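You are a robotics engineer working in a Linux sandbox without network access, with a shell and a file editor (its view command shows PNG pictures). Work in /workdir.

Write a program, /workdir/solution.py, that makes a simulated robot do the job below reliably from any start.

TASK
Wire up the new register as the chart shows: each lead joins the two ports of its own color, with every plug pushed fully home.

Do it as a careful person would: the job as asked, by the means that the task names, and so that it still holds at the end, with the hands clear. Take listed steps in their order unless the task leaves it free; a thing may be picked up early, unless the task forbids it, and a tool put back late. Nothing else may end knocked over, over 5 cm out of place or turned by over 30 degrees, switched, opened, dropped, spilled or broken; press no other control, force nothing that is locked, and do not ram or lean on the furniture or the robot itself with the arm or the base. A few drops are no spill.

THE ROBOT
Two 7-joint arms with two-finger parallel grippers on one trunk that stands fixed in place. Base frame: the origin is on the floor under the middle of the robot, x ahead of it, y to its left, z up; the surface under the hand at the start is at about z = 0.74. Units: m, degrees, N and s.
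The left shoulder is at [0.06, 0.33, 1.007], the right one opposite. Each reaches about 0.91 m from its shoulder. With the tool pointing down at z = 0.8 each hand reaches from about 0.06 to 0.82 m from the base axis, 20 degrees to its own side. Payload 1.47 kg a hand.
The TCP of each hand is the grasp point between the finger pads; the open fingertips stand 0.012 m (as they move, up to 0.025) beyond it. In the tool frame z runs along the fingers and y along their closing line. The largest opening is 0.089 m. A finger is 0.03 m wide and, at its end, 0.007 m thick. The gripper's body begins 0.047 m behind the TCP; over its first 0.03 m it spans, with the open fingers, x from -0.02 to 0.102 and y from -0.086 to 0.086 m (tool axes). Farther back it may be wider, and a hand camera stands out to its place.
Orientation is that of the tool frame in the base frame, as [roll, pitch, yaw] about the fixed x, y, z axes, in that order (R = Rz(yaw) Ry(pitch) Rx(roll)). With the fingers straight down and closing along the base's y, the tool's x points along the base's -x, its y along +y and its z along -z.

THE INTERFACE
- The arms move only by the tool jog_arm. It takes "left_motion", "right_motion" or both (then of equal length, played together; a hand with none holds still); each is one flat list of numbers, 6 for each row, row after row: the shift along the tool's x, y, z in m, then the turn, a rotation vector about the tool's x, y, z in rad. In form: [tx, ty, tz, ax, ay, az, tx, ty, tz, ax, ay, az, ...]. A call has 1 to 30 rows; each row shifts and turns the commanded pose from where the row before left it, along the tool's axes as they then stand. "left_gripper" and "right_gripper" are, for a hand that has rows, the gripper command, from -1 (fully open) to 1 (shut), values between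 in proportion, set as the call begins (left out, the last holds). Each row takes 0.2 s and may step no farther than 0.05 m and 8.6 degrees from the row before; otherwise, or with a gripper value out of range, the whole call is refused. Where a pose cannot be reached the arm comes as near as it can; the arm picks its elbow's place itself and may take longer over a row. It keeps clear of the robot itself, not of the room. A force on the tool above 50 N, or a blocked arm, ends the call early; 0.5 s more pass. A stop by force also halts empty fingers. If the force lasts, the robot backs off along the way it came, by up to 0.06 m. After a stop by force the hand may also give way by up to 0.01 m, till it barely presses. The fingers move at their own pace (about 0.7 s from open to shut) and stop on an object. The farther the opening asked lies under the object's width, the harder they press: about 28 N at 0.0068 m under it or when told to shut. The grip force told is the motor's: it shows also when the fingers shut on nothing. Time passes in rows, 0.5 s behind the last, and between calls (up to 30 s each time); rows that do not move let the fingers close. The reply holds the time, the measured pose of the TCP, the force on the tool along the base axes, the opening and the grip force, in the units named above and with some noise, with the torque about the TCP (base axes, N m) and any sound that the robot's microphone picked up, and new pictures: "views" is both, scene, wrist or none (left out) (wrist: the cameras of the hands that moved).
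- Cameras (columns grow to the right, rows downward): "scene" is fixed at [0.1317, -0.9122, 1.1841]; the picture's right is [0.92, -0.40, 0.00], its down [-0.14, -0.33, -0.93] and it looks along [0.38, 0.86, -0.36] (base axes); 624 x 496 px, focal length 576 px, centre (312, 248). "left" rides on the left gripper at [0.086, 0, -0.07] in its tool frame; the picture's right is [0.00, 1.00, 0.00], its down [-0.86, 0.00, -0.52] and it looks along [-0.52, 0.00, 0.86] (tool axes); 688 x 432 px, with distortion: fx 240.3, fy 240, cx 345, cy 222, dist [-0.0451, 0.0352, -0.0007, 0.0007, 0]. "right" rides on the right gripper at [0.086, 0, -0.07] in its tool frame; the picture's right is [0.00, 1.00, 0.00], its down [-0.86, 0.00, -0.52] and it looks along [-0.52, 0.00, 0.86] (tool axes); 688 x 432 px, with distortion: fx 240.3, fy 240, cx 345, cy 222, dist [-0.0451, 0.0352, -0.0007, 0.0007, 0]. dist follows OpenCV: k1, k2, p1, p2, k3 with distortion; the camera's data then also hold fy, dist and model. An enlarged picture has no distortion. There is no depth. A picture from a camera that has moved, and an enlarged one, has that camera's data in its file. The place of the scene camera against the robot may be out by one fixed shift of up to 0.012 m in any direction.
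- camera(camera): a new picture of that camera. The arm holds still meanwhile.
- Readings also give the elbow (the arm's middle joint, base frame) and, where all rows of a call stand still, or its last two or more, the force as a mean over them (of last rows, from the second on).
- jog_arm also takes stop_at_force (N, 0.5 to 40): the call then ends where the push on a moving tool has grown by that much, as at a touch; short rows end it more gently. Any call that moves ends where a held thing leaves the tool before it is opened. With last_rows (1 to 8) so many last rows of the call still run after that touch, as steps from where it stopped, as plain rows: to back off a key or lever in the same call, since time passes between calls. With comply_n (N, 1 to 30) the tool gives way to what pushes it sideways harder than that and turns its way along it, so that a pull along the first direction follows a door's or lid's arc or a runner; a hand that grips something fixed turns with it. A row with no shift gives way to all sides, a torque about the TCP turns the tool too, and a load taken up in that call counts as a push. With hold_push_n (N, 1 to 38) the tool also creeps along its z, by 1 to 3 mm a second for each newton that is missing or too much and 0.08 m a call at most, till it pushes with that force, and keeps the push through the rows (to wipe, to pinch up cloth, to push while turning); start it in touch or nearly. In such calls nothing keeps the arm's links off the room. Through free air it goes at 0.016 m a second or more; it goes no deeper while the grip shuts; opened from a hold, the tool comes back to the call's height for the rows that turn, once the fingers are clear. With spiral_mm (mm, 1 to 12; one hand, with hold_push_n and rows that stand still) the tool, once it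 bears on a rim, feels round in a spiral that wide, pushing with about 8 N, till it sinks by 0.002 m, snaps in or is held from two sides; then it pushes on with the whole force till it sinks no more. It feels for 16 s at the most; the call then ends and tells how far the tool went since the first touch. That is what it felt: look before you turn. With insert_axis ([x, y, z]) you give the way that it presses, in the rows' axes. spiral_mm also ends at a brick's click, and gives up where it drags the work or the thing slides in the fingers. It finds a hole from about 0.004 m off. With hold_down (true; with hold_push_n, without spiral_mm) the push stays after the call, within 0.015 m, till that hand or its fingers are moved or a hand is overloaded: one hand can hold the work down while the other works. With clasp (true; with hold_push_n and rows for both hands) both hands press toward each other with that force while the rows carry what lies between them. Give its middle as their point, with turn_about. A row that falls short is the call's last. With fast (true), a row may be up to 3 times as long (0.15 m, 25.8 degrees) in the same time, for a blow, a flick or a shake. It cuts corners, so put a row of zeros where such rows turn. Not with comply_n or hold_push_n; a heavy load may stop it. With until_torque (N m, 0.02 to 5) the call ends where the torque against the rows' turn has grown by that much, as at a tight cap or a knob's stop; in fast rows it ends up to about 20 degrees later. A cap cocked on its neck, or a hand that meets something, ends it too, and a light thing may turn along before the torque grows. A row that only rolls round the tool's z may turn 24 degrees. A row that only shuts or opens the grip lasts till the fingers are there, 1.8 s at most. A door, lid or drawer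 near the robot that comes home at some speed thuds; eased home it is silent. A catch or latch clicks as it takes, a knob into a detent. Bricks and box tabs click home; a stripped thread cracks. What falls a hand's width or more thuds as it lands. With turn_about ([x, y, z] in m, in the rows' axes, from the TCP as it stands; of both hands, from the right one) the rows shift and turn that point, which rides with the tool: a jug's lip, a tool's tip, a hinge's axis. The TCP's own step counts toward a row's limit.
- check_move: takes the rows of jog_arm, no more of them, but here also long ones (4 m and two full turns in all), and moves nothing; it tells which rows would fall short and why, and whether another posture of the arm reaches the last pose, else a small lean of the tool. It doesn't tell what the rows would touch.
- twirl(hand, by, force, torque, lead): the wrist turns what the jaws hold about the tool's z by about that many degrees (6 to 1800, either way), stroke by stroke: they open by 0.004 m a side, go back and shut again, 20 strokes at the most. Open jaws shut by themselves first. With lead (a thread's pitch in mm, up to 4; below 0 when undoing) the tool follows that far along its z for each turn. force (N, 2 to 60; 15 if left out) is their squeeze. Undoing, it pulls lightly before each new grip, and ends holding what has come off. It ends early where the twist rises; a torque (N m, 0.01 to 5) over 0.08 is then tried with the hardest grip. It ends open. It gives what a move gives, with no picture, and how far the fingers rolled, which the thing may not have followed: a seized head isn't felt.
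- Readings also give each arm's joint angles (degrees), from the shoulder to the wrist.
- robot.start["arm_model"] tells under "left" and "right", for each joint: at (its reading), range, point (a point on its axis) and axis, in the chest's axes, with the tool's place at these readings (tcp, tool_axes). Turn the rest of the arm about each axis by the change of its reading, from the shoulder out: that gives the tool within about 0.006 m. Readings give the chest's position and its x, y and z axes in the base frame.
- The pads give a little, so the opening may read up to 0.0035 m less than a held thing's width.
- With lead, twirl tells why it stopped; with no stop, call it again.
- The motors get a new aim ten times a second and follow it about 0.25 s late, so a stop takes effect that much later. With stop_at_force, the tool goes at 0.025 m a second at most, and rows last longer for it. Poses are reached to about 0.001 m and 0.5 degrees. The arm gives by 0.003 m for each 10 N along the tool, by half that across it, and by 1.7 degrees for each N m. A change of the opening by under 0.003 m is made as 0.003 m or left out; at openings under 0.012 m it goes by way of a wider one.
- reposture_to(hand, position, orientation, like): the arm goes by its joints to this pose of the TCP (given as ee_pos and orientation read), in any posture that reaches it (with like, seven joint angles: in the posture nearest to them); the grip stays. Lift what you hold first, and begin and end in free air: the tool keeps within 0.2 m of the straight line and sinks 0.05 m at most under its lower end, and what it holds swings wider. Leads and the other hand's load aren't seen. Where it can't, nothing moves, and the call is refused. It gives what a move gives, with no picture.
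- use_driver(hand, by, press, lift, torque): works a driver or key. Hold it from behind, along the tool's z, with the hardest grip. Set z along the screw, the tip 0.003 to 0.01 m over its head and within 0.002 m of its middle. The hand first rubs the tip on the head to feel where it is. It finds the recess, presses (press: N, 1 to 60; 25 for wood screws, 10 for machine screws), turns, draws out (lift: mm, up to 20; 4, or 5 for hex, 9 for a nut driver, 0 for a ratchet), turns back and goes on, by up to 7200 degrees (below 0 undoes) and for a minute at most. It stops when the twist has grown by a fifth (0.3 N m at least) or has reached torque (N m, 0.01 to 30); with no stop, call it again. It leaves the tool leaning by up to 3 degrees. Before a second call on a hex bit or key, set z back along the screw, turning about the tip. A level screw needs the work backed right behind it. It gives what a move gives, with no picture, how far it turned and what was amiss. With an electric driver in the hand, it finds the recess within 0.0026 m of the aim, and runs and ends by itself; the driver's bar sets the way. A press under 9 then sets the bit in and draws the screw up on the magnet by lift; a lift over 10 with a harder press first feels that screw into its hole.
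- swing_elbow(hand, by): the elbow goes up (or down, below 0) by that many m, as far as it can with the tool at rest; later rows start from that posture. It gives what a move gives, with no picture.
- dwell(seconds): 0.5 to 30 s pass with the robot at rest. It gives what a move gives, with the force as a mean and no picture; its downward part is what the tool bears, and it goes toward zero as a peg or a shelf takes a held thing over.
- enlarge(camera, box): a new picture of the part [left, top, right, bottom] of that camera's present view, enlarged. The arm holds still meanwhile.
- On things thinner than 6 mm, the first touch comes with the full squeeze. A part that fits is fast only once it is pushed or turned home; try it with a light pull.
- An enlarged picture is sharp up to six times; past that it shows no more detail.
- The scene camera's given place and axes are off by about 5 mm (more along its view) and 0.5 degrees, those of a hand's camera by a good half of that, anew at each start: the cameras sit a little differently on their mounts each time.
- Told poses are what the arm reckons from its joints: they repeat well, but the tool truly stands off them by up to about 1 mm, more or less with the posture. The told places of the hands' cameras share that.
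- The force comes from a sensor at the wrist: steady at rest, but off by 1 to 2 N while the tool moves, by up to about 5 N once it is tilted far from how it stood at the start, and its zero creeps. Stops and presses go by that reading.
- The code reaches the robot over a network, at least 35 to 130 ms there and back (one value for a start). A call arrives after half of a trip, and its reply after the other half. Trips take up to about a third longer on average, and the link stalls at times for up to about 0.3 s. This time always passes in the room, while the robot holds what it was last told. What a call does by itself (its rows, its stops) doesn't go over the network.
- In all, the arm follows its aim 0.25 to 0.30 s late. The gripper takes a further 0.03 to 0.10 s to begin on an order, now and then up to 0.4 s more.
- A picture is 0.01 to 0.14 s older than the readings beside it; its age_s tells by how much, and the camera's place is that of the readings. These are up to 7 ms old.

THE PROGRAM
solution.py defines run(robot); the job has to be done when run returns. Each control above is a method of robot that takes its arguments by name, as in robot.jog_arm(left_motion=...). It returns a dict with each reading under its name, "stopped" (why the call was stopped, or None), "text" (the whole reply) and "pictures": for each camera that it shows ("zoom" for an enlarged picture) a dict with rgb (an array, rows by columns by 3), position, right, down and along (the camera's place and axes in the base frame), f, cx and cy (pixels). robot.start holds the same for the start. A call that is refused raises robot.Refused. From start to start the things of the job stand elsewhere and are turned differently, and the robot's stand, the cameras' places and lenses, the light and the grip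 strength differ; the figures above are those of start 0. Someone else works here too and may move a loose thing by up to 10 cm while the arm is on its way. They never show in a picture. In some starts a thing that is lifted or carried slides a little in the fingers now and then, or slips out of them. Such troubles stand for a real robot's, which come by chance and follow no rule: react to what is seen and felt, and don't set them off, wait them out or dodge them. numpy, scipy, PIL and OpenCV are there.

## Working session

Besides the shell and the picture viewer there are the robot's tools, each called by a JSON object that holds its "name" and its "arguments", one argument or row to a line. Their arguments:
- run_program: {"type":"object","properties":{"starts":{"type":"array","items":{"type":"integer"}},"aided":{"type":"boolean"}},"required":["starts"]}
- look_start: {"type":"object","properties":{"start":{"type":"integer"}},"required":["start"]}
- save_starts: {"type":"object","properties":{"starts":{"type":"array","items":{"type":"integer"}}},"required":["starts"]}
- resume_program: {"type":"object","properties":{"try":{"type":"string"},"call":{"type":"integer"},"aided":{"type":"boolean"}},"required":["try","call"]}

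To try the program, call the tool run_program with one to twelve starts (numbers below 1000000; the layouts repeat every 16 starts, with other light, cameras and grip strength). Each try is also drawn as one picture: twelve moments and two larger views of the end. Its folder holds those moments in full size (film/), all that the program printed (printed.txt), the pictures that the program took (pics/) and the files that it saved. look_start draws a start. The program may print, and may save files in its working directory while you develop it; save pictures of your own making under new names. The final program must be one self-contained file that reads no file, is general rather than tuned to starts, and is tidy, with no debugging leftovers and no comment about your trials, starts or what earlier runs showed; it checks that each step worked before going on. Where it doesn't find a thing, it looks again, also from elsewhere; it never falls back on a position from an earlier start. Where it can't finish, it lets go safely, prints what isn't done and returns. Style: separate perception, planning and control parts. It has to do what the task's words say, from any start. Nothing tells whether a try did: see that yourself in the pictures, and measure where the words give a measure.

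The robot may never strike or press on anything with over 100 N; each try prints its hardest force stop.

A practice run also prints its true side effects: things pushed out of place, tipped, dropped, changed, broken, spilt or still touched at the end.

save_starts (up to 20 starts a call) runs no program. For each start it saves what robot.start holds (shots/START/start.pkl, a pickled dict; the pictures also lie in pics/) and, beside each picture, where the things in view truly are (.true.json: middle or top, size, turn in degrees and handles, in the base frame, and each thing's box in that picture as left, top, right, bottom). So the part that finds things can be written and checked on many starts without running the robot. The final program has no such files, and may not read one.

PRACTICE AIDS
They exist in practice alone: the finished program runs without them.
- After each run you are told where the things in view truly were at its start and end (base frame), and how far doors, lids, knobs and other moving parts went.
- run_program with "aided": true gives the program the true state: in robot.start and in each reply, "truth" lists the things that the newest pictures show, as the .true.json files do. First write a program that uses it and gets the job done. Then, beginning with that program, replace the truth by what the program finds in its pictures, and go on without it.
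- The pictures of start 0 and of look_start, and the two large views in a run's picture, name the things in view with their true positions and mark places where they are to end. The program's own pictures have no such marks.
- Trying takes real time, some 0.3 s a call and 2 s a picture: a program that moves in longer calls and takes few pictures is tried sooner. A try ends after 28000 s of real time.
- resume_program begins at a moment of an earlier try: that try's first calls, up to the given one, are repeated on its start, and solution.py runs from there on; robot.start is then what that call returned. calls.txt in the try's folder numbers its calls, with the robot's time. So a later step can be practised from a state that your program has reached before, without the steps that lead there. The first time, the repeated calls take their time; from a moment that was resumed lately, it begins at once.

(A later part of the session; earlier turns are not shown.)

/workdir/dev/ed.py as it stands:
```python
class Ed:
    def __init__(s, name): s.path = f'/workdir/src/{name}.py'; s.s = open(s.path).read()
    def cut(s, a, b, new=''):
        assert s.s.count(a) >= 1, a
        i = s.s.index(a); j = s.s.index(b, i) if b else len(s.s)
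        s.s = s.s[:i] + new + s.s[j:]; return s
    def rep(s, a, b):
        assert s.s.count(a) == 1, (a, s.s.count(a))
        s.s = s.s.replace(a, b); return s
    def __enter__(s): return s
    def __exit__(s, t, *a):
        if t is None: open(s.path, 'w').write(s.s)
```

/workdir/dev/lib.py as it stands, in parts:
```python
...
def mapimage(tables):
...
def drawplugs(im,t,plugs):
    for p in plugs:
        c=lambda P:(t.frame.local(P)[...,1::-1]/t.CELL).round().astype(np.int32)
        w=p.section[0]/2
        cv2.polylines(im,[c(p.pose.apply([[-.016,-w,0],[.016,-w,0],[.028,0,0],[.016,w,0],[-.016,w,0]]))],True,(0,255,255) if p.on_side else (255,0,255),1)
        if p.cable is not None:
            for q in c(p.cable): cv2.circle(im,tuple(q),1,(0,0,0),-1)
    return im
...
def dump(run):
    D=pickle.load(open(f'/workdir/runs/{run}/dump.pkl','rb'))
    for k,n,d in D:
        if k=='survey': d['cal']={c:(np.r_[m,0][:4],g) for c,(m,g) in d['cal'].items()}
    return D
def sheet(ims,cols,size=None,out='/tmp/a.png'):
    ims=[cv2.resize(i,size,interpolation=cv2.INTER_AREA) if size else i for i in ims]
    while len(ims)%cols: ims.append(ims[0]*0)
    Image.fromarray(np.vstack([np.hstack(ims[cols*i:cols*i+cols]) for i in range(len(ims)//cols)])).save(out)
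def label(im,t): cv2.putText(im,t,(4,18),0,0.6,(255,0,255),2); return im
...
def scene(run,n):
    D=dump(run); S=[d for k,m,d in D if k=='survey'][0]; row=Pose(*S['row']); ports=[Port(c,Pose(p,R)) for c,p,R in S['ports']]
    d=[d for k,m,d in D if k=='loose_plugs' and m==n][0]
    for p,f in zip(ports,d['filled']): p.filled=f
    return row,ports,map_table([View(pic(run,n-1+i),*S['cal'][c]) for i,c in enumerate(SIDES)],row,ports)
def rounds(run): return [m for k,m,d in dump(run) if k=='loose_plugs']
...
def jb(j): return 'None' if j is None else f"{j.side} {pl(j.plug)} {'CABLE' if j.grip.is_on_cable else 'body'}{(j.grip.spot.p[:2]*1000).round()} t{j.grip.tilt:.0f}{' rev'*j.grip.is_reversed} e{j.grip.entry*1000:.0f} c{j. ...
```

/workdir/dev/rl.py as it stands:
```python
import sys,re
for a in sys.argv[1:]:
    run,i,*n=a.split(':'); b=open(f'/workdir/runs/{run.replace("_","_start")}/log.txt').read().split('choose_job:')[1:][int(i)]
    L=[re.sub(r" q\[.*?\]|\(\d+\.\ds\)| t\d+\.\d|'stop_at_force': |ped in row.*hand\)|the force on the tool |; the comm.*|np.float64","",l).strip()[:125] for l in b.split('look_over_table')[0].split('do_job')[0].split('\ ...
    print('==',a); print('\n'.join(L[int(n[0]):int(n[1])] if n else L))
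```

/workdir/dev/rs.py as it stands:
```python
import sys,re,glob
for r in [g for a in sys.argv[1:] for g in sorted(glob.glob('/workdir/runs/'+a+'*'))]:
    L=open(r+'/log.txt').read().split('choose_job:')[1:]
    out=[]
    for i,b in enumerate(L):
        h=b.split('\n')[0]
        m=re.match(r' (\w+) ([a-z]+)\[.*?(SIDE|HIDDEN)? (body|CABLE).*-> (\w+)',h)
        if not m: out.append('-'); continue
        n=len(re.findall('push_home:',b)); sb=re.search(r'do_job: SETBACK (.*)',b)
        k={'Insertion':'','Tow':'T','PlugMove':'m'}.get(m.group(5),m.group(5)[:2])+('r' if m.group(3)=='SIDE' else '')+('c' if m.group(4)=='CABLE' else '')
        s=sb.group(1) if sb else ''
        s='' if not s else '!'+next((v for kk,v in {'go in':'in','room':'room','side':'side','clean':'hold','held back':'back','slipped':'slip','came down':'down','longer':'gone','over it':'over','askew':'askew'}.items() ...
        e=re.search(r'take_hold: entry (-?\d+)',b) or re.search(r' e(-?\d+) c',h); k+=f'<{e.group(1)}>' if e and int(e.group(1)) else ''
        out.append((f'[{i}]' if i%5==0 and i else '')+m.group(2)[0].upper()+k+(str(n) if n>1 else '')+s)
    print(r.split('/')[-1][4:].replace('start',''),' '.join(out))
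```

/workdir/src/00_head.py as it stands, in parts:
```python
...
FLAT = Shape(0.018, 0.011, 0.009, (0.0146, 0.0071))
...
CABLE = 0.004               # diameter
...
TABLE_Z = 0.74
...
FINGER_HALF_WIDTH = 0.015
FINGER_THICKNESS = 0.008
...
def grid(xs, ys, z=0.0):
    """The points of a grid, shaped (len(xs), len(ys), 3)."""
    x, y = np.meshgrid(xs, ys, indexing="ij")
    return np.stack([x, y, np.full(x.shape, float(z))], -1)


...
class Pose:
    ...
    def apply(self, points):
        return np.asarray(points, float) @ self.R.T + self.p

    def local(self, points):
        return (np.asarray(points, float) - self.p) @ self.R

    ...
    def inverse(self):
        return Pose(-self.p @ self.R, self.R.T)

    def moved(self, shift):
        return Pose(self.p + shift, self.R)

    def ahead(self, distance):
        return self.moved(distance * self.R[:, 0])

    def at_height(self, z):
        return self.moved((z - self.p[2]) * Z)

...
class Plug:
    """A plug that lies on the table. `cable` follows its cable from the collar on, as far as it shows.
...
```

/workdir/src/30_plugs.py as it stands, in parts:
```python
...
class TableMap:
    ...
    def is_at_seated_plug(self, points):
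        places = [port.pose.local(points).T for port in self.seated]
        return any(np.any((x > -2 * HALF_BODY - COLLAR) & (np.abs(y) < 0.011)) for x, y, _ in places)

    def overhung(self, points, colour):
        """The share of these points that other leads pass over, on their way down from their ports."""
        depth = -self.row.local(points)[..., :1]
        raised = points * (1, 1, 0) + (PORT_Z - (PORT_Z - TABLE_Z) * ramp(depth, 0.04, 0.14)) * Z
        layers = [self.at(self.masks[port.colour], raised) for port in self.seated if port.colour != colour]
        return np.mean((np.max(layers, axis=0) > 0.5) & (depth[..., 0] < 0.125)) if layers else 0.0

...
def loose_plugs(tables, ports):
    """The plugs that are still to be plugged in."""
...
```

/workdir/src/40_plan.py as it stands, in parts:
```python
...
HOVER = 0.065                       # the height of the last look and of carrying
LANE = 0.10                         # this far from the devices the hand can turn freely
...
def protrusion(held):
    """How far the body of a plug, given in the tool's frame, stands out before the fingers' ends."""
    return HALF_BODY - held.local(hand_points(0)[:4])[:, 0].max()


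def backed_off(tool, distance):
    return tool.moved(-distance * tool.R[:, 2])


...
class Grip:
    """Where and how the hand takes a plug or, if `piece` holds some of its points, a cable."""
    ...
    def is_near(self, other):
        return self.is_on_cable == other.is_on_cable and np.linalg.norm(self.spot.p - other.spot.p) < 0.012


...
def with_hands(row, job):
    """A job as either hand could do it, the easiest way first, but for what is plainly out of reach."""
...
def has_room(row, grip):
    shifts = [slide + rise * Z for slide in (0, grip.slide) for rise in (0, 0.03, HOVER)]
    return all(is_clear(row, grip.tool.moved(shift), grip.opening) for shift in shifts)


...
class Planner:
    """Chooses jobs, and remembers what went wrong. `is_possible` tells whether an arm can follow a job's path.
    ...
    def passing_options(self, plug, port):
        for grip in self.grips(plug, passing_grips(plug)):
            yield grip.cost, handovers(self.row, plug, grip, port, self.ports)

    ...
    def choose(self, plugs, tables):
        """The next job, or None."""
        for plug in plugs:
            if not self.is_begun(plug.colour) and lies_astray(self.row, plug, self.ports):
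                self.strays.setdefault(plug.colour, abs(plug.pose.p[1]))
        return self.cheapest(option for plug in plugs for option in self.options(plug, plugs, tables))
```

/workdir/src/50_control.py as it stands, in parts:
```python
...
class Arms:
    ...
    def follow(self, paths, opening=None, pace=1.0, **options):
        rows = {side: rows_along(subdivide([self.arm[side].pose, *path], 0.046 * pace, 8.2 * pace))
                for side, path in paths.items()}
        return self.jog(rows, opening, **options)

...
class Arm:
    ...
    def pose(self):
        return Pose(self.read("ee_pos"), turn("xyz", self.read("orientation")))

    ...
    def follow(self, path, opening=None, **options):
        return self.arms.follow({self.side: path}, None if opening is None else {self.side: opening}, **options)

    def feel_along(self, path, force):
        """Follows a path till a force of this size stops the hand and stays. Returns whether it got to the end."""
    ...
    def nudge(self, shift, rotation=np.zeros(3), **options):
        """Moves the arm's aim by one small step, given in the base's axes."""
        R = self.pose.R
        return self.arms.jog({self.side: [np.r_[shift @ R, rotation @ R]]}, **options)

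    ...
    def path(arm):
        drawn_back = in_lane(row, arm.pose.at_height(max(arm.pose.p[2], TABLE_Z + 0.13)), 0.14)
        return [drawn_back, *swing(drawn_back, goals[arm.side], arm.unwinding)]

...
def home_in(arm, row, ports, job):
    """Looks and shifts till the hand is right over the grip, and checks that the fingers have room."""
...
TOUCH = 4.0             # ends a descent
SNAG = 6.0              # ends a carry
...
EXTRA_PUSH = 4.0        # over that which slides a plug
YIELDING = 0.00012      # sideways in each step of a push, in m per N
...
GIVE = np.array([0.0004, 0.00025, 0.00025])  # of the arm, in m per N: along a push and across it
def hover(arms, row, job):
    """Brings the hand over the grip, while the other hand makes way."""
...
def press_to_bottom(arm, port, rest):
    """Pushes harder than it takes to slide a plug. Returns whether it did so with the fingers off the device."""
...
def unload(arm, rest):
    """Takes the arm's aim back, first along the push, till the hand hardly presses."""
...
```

```bash
cd /workdir && python dev/rs.py 052; cat dev/ov.py; grep "loose_plugs\|choose_job" runs/052_start177/log.txt | tail -18 | cut -c1-150 | head -10; grep "press_to_bottom: False" runs/052*/log.txt | cut -c1-120
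```

```text
161 Y W R G Bmc [5]BT B<20>!in Bmc B Omc [10]OT Omc O W Gmc [15]Y R<-20> G
164 Y<-20> W<-50> R G BT [5]B!side OT O<20> Bmc!room Bmc [10]Bmc Bmc B<-20>!hold Bmc B [15]Y<-20> R G Wmc W<-20>!in [20]W
171 Y W R G BT [5]Bmc B<40> OT<-20>!back Omc OT<20> [10]Omc O<20> W<40> R Ymc [15]Y Gmc G!gone G!gone G!gone [20]G!gone G!gone G!gone Gmc G<20>
172 Y R W G<30> BT [5]B<50> OT<60> O Y G!back [10]G!hold Wmc W R G!back [15]Gmc G!back Gmc G!side GHar!back [20]GHar<30>
177 Y W R G Bmc!down [5]Bmc!down OT Omc O Bmc [10]Bmc BT<-30> B W<20> R [15]Y - - - - - - - -
180 Y<-20> W<-50> R!hold G R [5]BT B!side Omc Bmrc!back B!gone [10]B!gone Bmc!gone OT O B!gone [15]Bmc!gone B!gone Bmc!gone Bmc!gone Y [20]R W Bmc!gone GHac!gone Bmc!gone [25]GHac!back B!side BHar!the other hand did not get hold of it B!hold GHac [30]G<80>!hold Gmc!down BHar!hold Gmc!down G<-20>!side [35]GHar<-30> Bmc B
187 Y W R G BT [5]Bmc B<40>!hold B<40>!hold Bmc B<60> [10]Omc Omc OT Omc O<20> [15]Y Gmc G W<-50> R
188 Y R W G<30> BT [5]Bmc Bmc B OT<60> O [10]W R Gm<80>!room Y Gm<50>!room [15]Gm<50>!room Gm<50>!room Gm<50>!room Gm<50>!room Gm<50>!room [20]Gm<50>!room Gm<50>!back - Gm<50>!room - [25]Gm<50>!room Gm<50>!room Gm<50>!room Gm<50>!room - [30]Gm<50>!room - Gm<50>!room Gm<50>!room Gm<50>!room [35]Gm<50>!room - Gm<50>!room Gm<50>!room Gm<50>!room - Gm<50>!room - Gm<50>!room Gm<50>!room - Gm<50>!room - Gm<50>!room
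189 Y R<-20> G W BT [5]Bmc Bmc Bmc B OT [10]Omc O Y W<-60> G<-30> [15]R
205 Y R<-20> G W BT [5]Bmc B<80>!hold Bm<50>!back B!back B!back [10]B GT!side OT O GHar [15]Gmc!down Gmc!room Gmc!down Gmc!room Y [20]W<40> R - - - [25]Gmc!gone - - - - - - - Gmc!gone - - - Gmc!gone - - - Gmc!room - - - [45]Gmc!room - - - Gmc!gone - - - Gmc!gone - - - Gmc!gone - - - Gmc!gone - - - [65]Gmc!room - - - - - - - Gmc!gone - - - Gmc!room - - - Gmc!gone - - - [85]Gmc!gone - - - Gmc!gone - - - Gmc!gone - - - Gmc!gone - - - Gmc!gone
import sys; sys.path.insert(0,'/workdir/dev')
from lib import *
ims=[]
for a in sys.argv[3:]:
    run,*sl=a.split(':'); o=overviews(run,float(sys.argv[2]))
    ims+=o[int(sl[0]):int(sl[1])] if sl else o
sheet(ims,int(sys.argv[1]))
loose_plugs: green[533.0, -145.0]h99 yellow[410.0, -132.0]h103 filled g11 y11 w11 w11 o11 o11 b11 r11 r11 b11 (0.6s)
choose_job: right yellow[410.0, -132.0]h103 body[411.0, -137.0] t5 e0 c0.00 -> Insertion [583.0, -210.0]h-0 turns -77 -103 cost 0.63 (0.3s)
loose_plugs: green[533.0, -145.0]h99 filled g11 y11 y11 w11 w11 o11 o11 b11 r11 r11 b11 (0.2s)
choose_job: None (0.0s)
loose_plugs: green[533.0, -144.0]h100 filled g11 y11 y11 w11 w11 o11 o11 b11 r11 r11 b11 (0.3s)
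choose_job: None (0.0s)
loose_plugs: green[533.0, -147.0]h98 filled g11 y11 y11 w11 w11 o11 o11 b11 r11 r11 b11 (0.3s)
choose_job: None (0.0s)
loose_plugs: green[533.0, -145.0]h102 filled g10 y10 y10 w10 w10 o11 o10 b11 r10 r10 b10 (0.3s)
choose_job: None (0.0s)
runs/052_start180/log.txt:press_to_bottom: False green right res 38 moved 0.3
runs/052_start180/log.txt:press_to_bottom: False orange right res 39 moved -0.3
runs/052_start180/log.txt:press_to_bottom: False green right res 38 moved 15.7
runs/052_start180/log.txt:press_to_bottom: False orange right res 39 moved 13.1
runs/052_start180/log.txt:press_to_bottom: False orange left res 39 moved 13.8
runs/052_start180/log.txt:press_to_bottom: False green right res 38 moved 15.0
runs/052_start180/log.txt:press_to_bottom: False orange right res 39 moved 12.9
```

```bash
cd /workdir && cat > /tmp/v.py <<'EOF'
import sys; sys.path.insert(0,'/workdir/dev')
from lib import *
# v.py cols run:round:y ...  crops of the overview maps round y (base frame, mm)
ims=[]
for a in sys.argv[2:]:
    run,k,y=a.split(':'); run=run.replace('_','_start'); n=rounds(run)[int(k)]
    row,ports,T=scene(run,n)
    d=[d for kk,m,d in dump(run) if kk=='loose_plugs' and m==n][0]
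    im=drawplugs(mapimage(T),T[0],[Plug(c,Pose(p,R),o,cable=cb) for c,p,R,o,cb in d['plugs']])
    c=int(T[0].frame.local([0.5,int(y)/1000,0.74])[1]*1000); c=min(max(c,220),im.shape[1]-220)
    im=np.ascontiguousarray(im[::-1,c-220:c+220][:,::-1])
    ims.append(label(cv2.resize(im,None,fx=1.4,fy=1.4),a))
sheet(ims,int(sys.argv[1]))
EOF
cp /tmp/v.py dev/v.py; python dev/v.py 2 052_177:16:-200 052_188:15:-420 052_205:23:-120 052_171:18:-150
```

```text
(no output)
```

View /tmp/a.png

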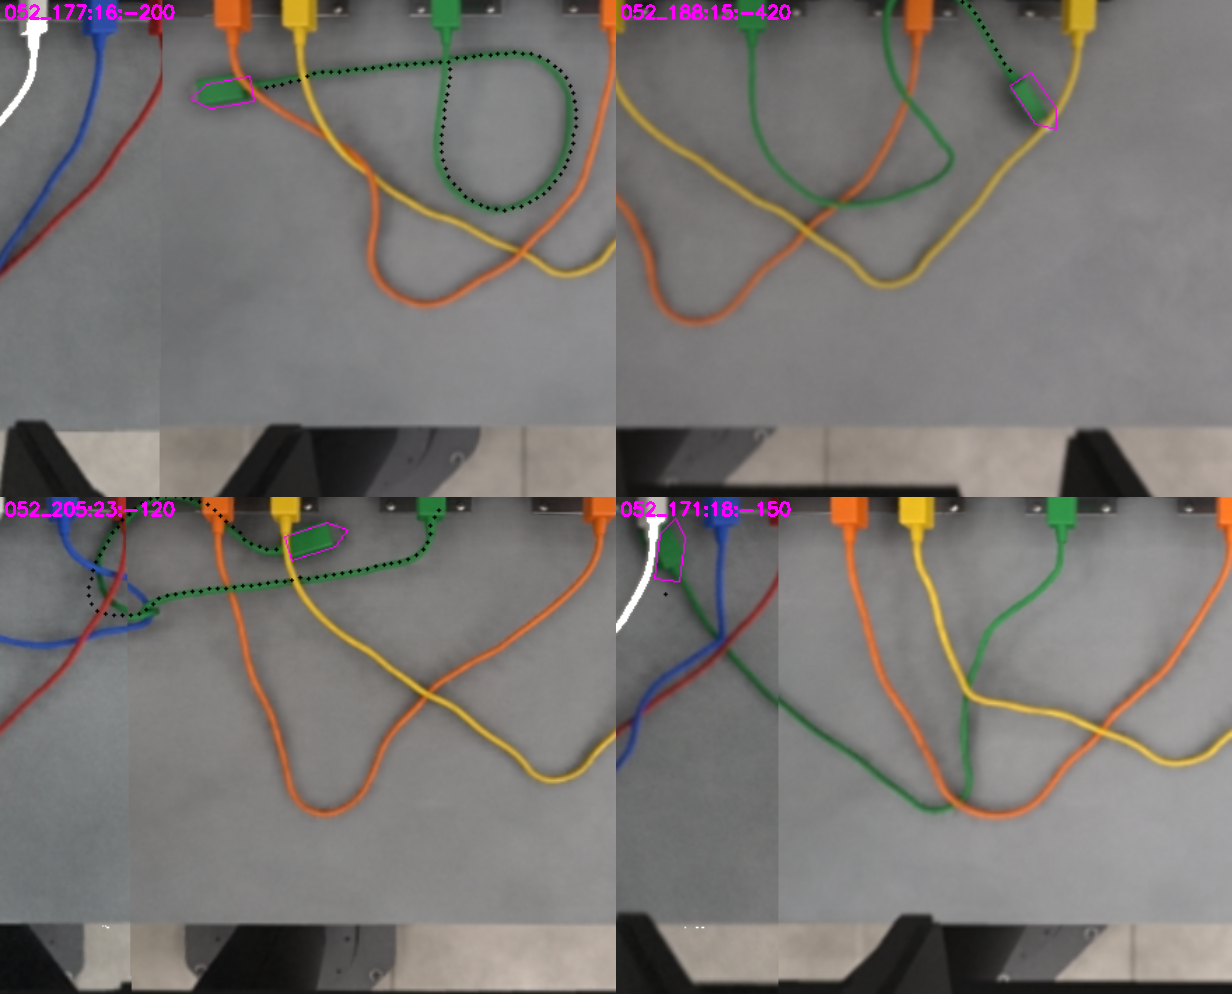

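```bash
cd /workdir && sed -i 's/fx=1.4,fy=1.4/fx=S,fy=S/; s/^ims=\[\]/ims=[]; S=2.8\/int(sys.argv[1])/' dev/v.py && python dev/v.py 3 052_180:6:0 052_180:9:0 052_180:16:0 052_180:23:-200 052_180:25:-200 052_180:27:-100 052_180:29:-200 052_180:30:-200 052_180:32:-100; python dev/rl.py 052_180:9 | cut -c1-170;  python dev/rl.py 052_180:11 | cut -c1-170; python dev/rl.py 052_180:27 | cut -c1-150 | head -14
```

```text
== 052_180:9
left blue[346.0, -118.0]h45 body[343.0, -122.0] t5 e0 c0.11 -> Insertion [584.0, -34.0]h-0 turns -135 -45 cost 0.13
#258 jog22 L [341.0, -123.9, 832.5] [-180.0, 5.0, -135.1] F[-0.3, -1.1, 1.0] w28.1 R [320.1, -500.1, 1007.2] [179.6, 0.0, 0.2
look_at_grip: SETBACK it is no longer where it lay

== 052_180:11
right blue[347.0, -118.0]h45 CABLE[329.0, -183.0] t0 e0 c1.06 -> PlugMove [510.0, -118.0]h-0 turns 6 -45 cost 0.00
#274 jog11 L [319.3, 500.2, 1007.9] [-179.7, 0.2, 0.0] F[0.1, -0.7, 0.5] w88.8 R [329.2, -182.9, 829.3] [179.9, -0.1, 5.7] F[
look_at_grip: SETBACK it is no longer where it lay

== 052_180:27
right blue[397.0, -151.0]h-130SIDE body[384.0, -167.0] t0 rev e0 c0.00 -> Handover [490.0, -34.0]h-0 turns -130 130 cost 0.18
#586 jog21 L [321.1, 501.3, 1008.0] [-179.9, -0.1, -0.2] F[-0.5, -1.0, 0.8] w88.8 R [384.5, -167.3, 829.8] [179.9, -0.3, -129
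look_at_grip: blue[402.0, -153.0]h-146SIDE obs 0.00 moved [-2.5, -0.8, 3.5] [0.0, 0.0, -16.3]
#588 jog3 R [384.2, -164.5, 803.9] [-180.0, 0.2, -146.1] F[0.4, 0.8, -0.1] w25.6 {'right_gripper': (0.416)}
#589 jog1 R [384.2, -165.4, 765.2] [-180.0, 0.3, -146.1] F[0.0, 0.4, 0.5] w25.6 {4.0}  stop: changed by as much as was asked
#590 jog1 R [384.2, -165.4, 765.2] [-180.0, 0.3, -146.1] F[0.0, 0.3, 0.2] w25.6
#591 jog2 R [384.2, -165.4, 765.2] [-179.6, 0.0, -146.1] F[-0.1, 0.5, -0.1] w11.2 {'right_gripper': 1.0}
take_hold: entry 0 w 0.0112 z 0.7652 [-21.0, 0.0, 16.5] [180.0, 0.0, -0.0]
#592 jog2 R [384.5, -165.3, 831.1] [-179.6, 0.0, -146.1] F[-0.1, 0.7, -0.3] w11.2 {6.0}
#593 jog27 R [510.3, -45.0, 851.6] [-134.9, 0.1, 0.0] F[-0.5, 1.1, -0.3] w11.2 {6.0}
#594 jog30 L [462.9, 27.4, 882.2] [-141.9, 10.3, -172.0] F[0.0, -1.0, 0.8] w32.4 {'left_gripper': (0.258)}
#595 jog1 L [459.4, 13.6, 887.9] [-134.5, 8.9, -170.9] F[-0.7, -1.4, 1.1] w32.4 {'left_gripper': (0.258)}
#596 jog2 L [470.2, -13.8, 858.8] [-134.3, 9.3, -170.8] F[0.0, -0.6, 1.5] w32.4 {4.0}  stop: changed by as much as was asked
```

View /tmp/a.png

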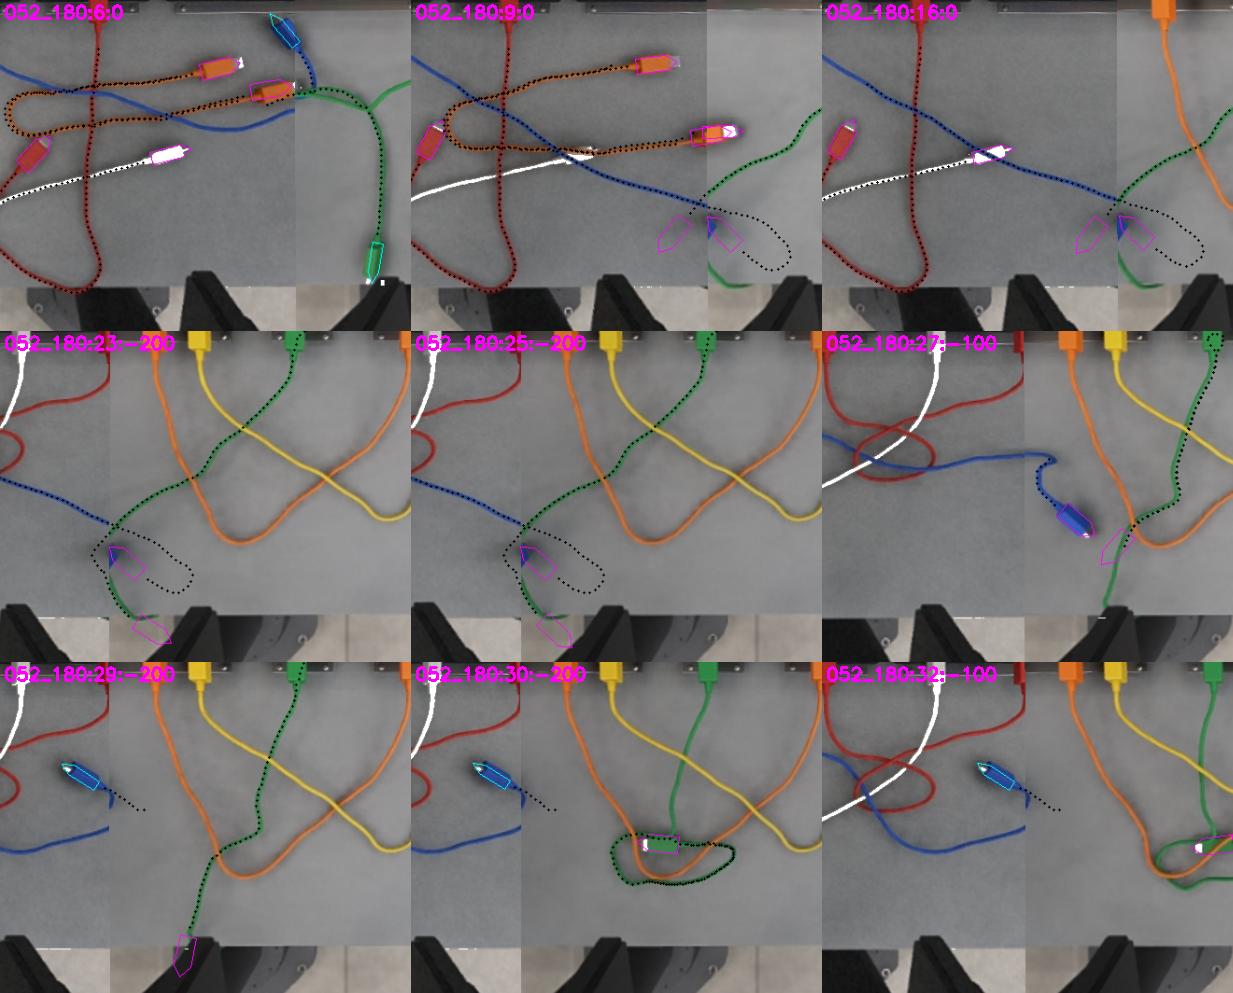

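```bash
cd /workdir && cat > /tmp/e.py <<'EOF'
import sys; sys.path.insert(0,'dev')
from ed import Ed
with Ed('40_plan') as e:
    e.rep('''GRIP_SETBACK = 0.005 ''','''DRAG = 0.075                        # how far a plug is slid out from the devices
GRIP_SETBACK = 0.005 ''')
    e.rep('''    width: float
    piece:''','''    width: float                # of what is between the fingers; 0 if they are shut and set on top of it
    piece:''')
    e.rep('''        return self.is_on_cable == other.is_on_cable and np.linalg.norm(self.spot.p - other.spot.p) < 0.012
''','''        is_alike = self.is_on_cable == other.is_on_cable and (self.width > 0) == (other.width > 0)
        return is_alike and np.linalg.norm(self.spot.p - other.spot.p) < 0.012
''')
    e.rep('''def stretch(side, tool):''','''class Drag(PlugMove):
    """The way of what lies too near the devices to be gripped: out over the table, under the shut fingers."""


def stretch(side, tool):''')
    e.rep('''def usable(row, plug, grips):''','''def dragging_grips(row, plug):
    """Places near the devices at which the shut fingers can be set on a plug or its cable."""
    places = [(0.8 + 0.04 * index, plug.cable[index]) for index in range(3, min(len(plug.cable), 48), 4)]
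    if not plug.is_hidden:
        places += [(20 * abs(along), plug.pose.ahead(along).p) for along in (0, -0.011, 0.011)]
    finger_ends = grid(np.linspace(-1, 1, 11) * FINGER_HALF_WIDTH, np.linspace(-1.4, 1.4, 11) * FINGER_THICKNESS)
    for (cost, place), back in itertools.product(places, (0, 0.008, 0.016)):
        grip = Grip(Pose(place, row.R).ahead(-back), 0, tilt=5, rise=0, spare=0)
        area = grip.spot.at_height(TABLE_Z).apply(finger_ends)
        if row.local(place)[0] > -LANE and has_room(row, grip) and not plug.table.is_at_seated_plug(area):
            yield replace(grip, cost=cost + 40 * back + 6 * plug.table.overhung(area, plug.colour))


def usable(row, plug, grips):''')
    e.rep('''    MOVING_COST = 1.3
''','''    MOVING_COST = 1.3
    DRAGGING_COST = 2.5
''')
    e.rep('''        if setback:
            self.failed.append(job)''','''        if setback or isinstance(job, Drag):  # a drag has failed if it is called for again at the same place
            self.failed.append(job)''')
    e.cut('''    def grips(self, plug, grips):''','''    def inserting_options''','''    def with_failures(self, grips):
        """The grips, each of which costs more the more often it has failed."""
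        return [replace(grip, cost=grip.cost + 1.2 * sum(old.grip.is_near(grip) for old in self.failed) ** 1.5)
                for grip in grips]

    def grips(self, plug, grips):
        return self.with_failures(usable(self.row, plug, grips))

''')
    e.rep('''    def hauling_options(self, plug, port):''','''    def dragging_options(self, plug):
        for grip in self.with_failures(dragging_grips(self.row, plug)):
            job = Drag(plug, grip, grip.spot, grip.spot.ahead(-DRAG), 0)
            yield self.DRAGGING_COST + grip.cost, with_hands(self.row, job)

    def hauling_options(self, plug, port):''')
    e.rep('''                       *self.passing_options(plug, port)]''','''                       *self.passing_options(plug, port), *self.dragging_options(plug)]''')
with Ed('50_control') as e:
    e.rep('''EXTRA_PUSH = 4.0        # over that which slides a plug
''','''EXTRA_PUSH = 4.0        # over that which made a plug snap in
HARDEST_PRESS = 32.0    # on a plug that has snapped in
DRAGGING_PUSH = 6.0
''')
    e.cut('''def press_to_bottom(arm, port, rest):''','''def unload(arm, rest):''','''def press_to_bottom(arm, port, rest):
    """Pushes harder than it takes to slide a plug, or as hard as the grip holds. Returns whether it got so far."""
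    push = min(port.resistance + EXTRA_PUSH, HARDEST_PRESS)
    for _ in range(15):
        force = (arm.force - rest) @ port.pose.R
        is_pressed = -force[0] > push or protrusion(arm.pose.inverse() @ port.seat) < 0.001
        if is_pressed:
            break
        arm.nudge(port.pose.R @ np.r_[np.clip(GIVE[0] * (push + force[0]), 0.002, 0.005), YIELDING * force[1:]])
    unload(arm, rest)
    return is_pressed


''')
    e.rep('''def withdraw(arm):''','''def drag(arm, job):
    """Sets the shut fingers on a plug or a cable and slides it over the table, as far as it goes easily."""
    rest, on_table = arm.force, job.grip.tool
    arm.feel_along([on_table], TOUCH)
    if arm.pose.p[2] - on_table.p[2] < FLAT.width + 2 * CABLE:
        for _ in range(3):
            onward = arm.pose.moved((job.target.p - job.start.p) / 3)
            arm.follow([arm.pose, arm.pose, onward], pace=0.15, hold_push_n=DRAGGING_PUSH)
            if np.linalg.norm((arm.force - rest)[:2]) > SNAG:
                break
    arm.follow([backed_off(arm.pose, HOVER)])


def withdraw(arm):''')
    e.rep('''    hover(arms, row, job)
    job = home_in(''','''    hover(arms, row, job)
    if isinstance(job, Drag):
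        drag(arm, job)
        return
    job = home_in(''')
EOF
python /tmp/e.py; cat dev/replay.py | head -20; python - <<'EOF'
import sys; sys.path.insert(0,'/workdir/dev')
from lib import *
for a in '052_177:16 052_188:14 052_205:22 052_171:17'.split():
    run,k=a.split(':'); run=run.replace('_','_start'); n=rounds(run)[int(k)]
    row,ports,T=scene(run,n); P=Planner(row,ports,lambda j:True)
    t=time.time(); print(a,n,jb(P.choose(loose_plugs(T,ports),T)),round(time.time()-t,2))
EOF
```

```text
import sys; sys.path.insert(0,'/workdir/dev')
from lib import *
for a in sys.argv[1:]:
    run,*sl=a.split(':'); R=rounds(run)
    for n in R[int(sl[0]):int(sl[1])] if sl else R:
        row,ports,T=scene(run,n); P=Planner(row,ports,lambda j:True); t=time.time()
        pl_=loose_plugs(T,ports); j=P.choose(pl_,T)
        print(run,n,jb(j),f'{time.time()-t:.1f}s')
        print('   ',' '.join(f"{pl(p)}={P.order_cost(p,P.port_for(p),pl_):.1f}" for p in pl_))
052_177:16 466 right green[533, -145]h99 body[ 533. -145.] t5 e0 c0.00 -> Drag [ 458. -145.]h-0 turns 180 0 cost 0.18 0.39
052_188:14 430 right green[478, -500]h-145 body[ 487. -494.] t5 e0 c0.22 -> Drag [ 412. -494.]h0 turns -180 0 cost 0.25 0.36
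052_205:22 606 left green[517, -120]h-74 body[479. -41.] t5 e0 c2.68 -> Drag [404. -41.]h-0 turns -180 0 cost 0.18 0.51
052_171:17 513 left green[504, 34]h1 body[485.  33.] t5 e0 c0.54 -> Drag [410.  33.]h0 turns -180 0 cost 0.18 0.32
```

```bash
cd /workdir && sed -i 's/for along in (0, -0.011, 0.011)\]/for along in np.linspace(-HALF_BODY, HALF_BODY, 5)]/' src/40_plan.py && sed -i "s/{'Insertion':''/{'Drag':'d','Haul':'Hl','Insertion':''/" dev/rs.py && python dev/res.py 052_177:464:6 052_188:428:6 052_205:604:8 052_171:511:6
```

```text
2326 solution.py
```

{"name": "resume_program", "arguments": {
  "try": "052_start177",
  "call": 464,
  "aided": true
}}

```text
start 177: the program ran to its end; ended at 1181 s after 218 calls; force stops 1, the hardest at 50 N; side effects: none; picture: runs/053_start177/film.png
truly, at the start (base frame, m): white lead middle [0.457, 0.227, 0.743]; white plug middle [0.429, 0.061, 0.746], turned 177.0 degrees; white plug middle [0.471, 0.112, 0.746], turned 177.0 degrees; blue lead middle [0.455, -0.395, 0.743]; blue plug middle [0.541, -0.253, 0.745], turned -37.0 degrees; blue plug middle [0.542, -0.316, 0.745], turned -38.0 degrees; red lead middle [0.363, 0.145, 0.743]; red plug middle [0.334, -0.021, 0.745], turned 176.0 degrees; red plug middle [0.377, 0.03, 0.745], turned 176.0 degrees; green lead middle [0.538, -0.255, 0.745]; green plug middle [0.478, -0.102, 0.745], turned 21.0 degrees; green plug middle [0.534, -0.138, 0.745], turned 21.0 degrees; orange lead middle [0.52, 0.154, 0.743]; orange plug middle [0.509, -0.016, 0.747], turned -178.0 degrees; orange plug middle [0.546, 0.039, 0.747], turned -178.0 degrees; yellow lead middle [0.373, -0.365, 0.744]
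truly, at the end (base frame, m): white lead middle [0.47, 0.174, 0.755]; white plug middle [0.584, 0.01, 0.776], turned -90.0 degrees; white plug middle [0.584, 0.325, 0.776], turned -90.0 degrees; blue lead middle [0.461, 0.09, 0.756]; blue plug middle [0.583, 0.235, 0.775], turned -90.0 degrees; blue plug middle [0.583, -0.034, 0.776], turned -90.0 degrees; red lead middle [0.453, 0.037, 0.754]; red plug middle [0.583, -0.078, 0.776], turned -90.0 degrees; red plug middle [0.583, 0.118, 0.776], turned -90.0 degrees; green lead middle [0.497, -0.247, 0.757]; green plug middle [0.583, -0.305, 0.775], turned -90.0 degrees; green plug middle [0.583, -0.122, 0.776], turned -90.0 degrees; orange lead middle [0.461, -0.297, 0.755]; orange plug middle [0.585, -0.415, 0.776], turned -90.0 degrees; orange plug middle [0.585, -0.166, 0.776], turned -90.0 degrees; yellow lead middle [0.47, -0.358, 0.754]
open ports []
clock 1181.2 calls 218
```

```bash
cd /workdir; python dev/rs.py 053; python dev/rl.py 053_177:0 | cut -c1-200; grep -n "stop" runs/053_start177/log.txt | grep -v "stop_at_force" | cut -c1-400 | head
```

```text
177 Gd G<30>
== 053_177:0
right green[535.0, -141.0]h97 body[535.0, -141.0] t5 e0 c0.00 -> Drag [460.0, -140.0]h-0 turns 180 0 cost 0.18
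#6 jog28 L [320.0, 501.3, 1006.4] [-180.0, -0.5, -0.3] F[-0.4, 0.0, 0.7] w89.0 R [532.3, -141.3, 828.9] [-179.7, 4.8, 179.9] 
#7 jog2 R [532.8, -141.2, 775.7] [179.9, 5.0, 179.8] F[-0.1, 0.1, 0.9] w0.0 {4.0}  stop: changed by as much as was asked
#8 jog1 R [532.8, -141.3, 775.7] [179.9, 4.9, 179.8] F[0.5, -0.1, 0.1] w0.0 {4.0}  stop: changed by as much as was asked
#9 jog1 R [532.9, -141.2, 775.8] [179.9, 4.9, 179.9] F[0.2, 0.2, -0.2] w0.0 {4.0}  stop: changed by as much as was asked
#10 jog1 R [533.0, -141.2, 775.8] [179.9, 4.9, 179.8] F[0.4, -0.1, -0.2] w0.0 {4.0}  stop: changed by as much as was asked
#11 jog6 R [510.4, -140.7, 774.4] [179.8, 5.5, 179.7] F[2.4, -0.7, 5.6] w0.0 {'hold_push_n': 6.0}
#12 jog6 R [506.0, -140.5, 774.2] [179.8, 5.2, 179.8] F[-0.3, 0.4, 0.9] w0.0 {'hold_push_n': 6.0}  stop: passed its limit at 
#13 jog6 R [482.2, -140.5, 768.4] [179.7, 5.4, 179.8] F[0.3, -0.1, -0.1] w0.0 {'hold_push_n': 6.0}
#14 jog2 R [475.6, -141.1, 832.8] [179.7, 5.5, 179.7] F[0.2, -0.1, -0.5] w0.0

15:   #12 t881.6 jog6 R [506.0, -140.5, 774.2] [179.8, 5.2, 179.8] F[-0.3, 0.4, 0.9] w0.0 q[50.0, 21.0, -25.0, 130.0, 15.0, 27.0, -167.0] {'hold_push_n': 6.0}  stopped in row 4 (right hand): the force on the tool passed its limit at 50 N (the readings are from after the stop); the commanded pose is now the measured one
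```

```bash
cd /workdir && python dev/v.py 3 053_177:0:-200 053_177:1:-200; cut -c1-900 runs/053_start177/truth.txt | sed -n '2p;4p' | grep -o "('green[^)]*)"; sed -n 10,13p runs/053_start177/log.txt | cut -c1-330
```

```text
('green', [0.583, -0.305, 0.776], -90.0, 91)
('green', [0.534, -0.141, 0.745], 9.0, 90)
('green', [0.583, -0.305, 0.776], -90.0, 91)
('green', [0.522, -0.149, 0.745], 4.0, 90)
   #7 t875.5 jog2 R [532.8, -141.2, 775.7] [179.9, 5.0, 179.8] F[-0.1, 0.1, 0.9] w0.0 q[48.0, 25.0, -26.0, 124.0, 17.0, 30.0, -169.0] {'stop_at_force': 4.0}  stopped in row 2 (right hand): the force on the tool changed by as much as was asked; the commanded pose now lies on the row's line, as far along as the tool got
   #8 t876.5 jog1 R [532.8, -141.3, 775.7] [179.9, 4.9, 179.8] F[0.5, -0.1, 0.1] w0.0 {'stop_at_force': 4.0}  stopped in row 1 (right hand): the force on the tool changed by as much as was asked; the commanded pose now lies on the row's line, as far along as the tool got
   #9 t877.5 jog1 R [532.9, -141.2, 775.8] [179.9, 4.9, 179.9] F[0.2, 0.2, -0.2] w0.0 {'stop_at_force': 4.0}  stopped in row 1 (right hand): the force on the tool changed by as much as was asked; the commanded pose now lies on the row's line, as far along as the tool got
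   #10 t878.5 jog1 R [533.0, -141.2, 775.8] [179.9, 4.9, 179.8] F[0.4, -0.1, -0.2] w0.0 {'stop_at_force': 4.0}  stopped in row 1 (right hand): the force on the tool changed by as much as was asked; the commanded pose now lies on the row's line, as far along as the tool got
```

View /tmp/a.png

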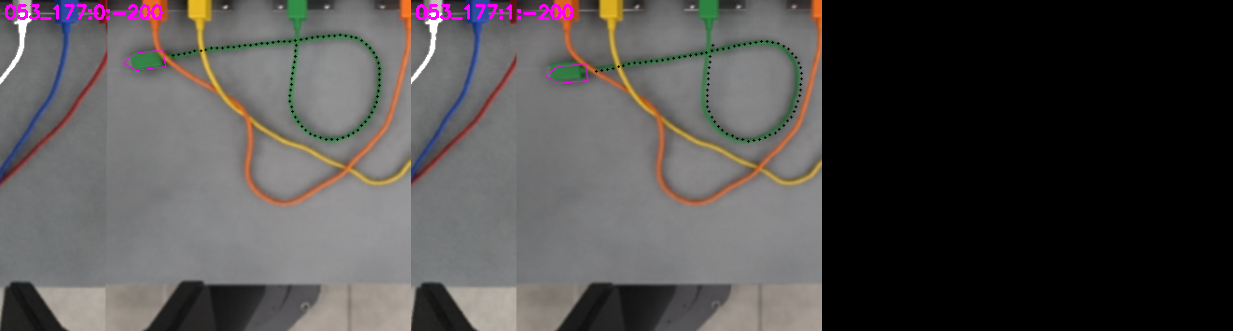

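```bash
cd /workdir && wc src/*.py && ls dev old && ls | head -80
```

```text
   206    965   7085 src/00_head.py
   143    906   7431 src/10_camera.py
   143    949   7684 src/20_ports.py
   379   2381  19832 src/30_plugs.py
   738   4454  36764 src/40_plan.py
   617   2933  26755 src/50_control.py
  2226  12588 105551 total
dev:
base.py
build.sh
debug.py
ed.py
geo.py
hv.py
lib.py
main.py
mont.py
ov.py
rd.py
replay.py
res.py
rl.py
rs.py
show.sh
sk.py
snaps.py
sum.sh
v.py
variant.py

old:
src_v11
src_v12
src_v13
src_v13a
src_v14
src_v15
src_v4
src_v5
src_v6
src_v7
src_v8
src_v9
dev
old
pics
runs
shots
solution.py
src
start0
```

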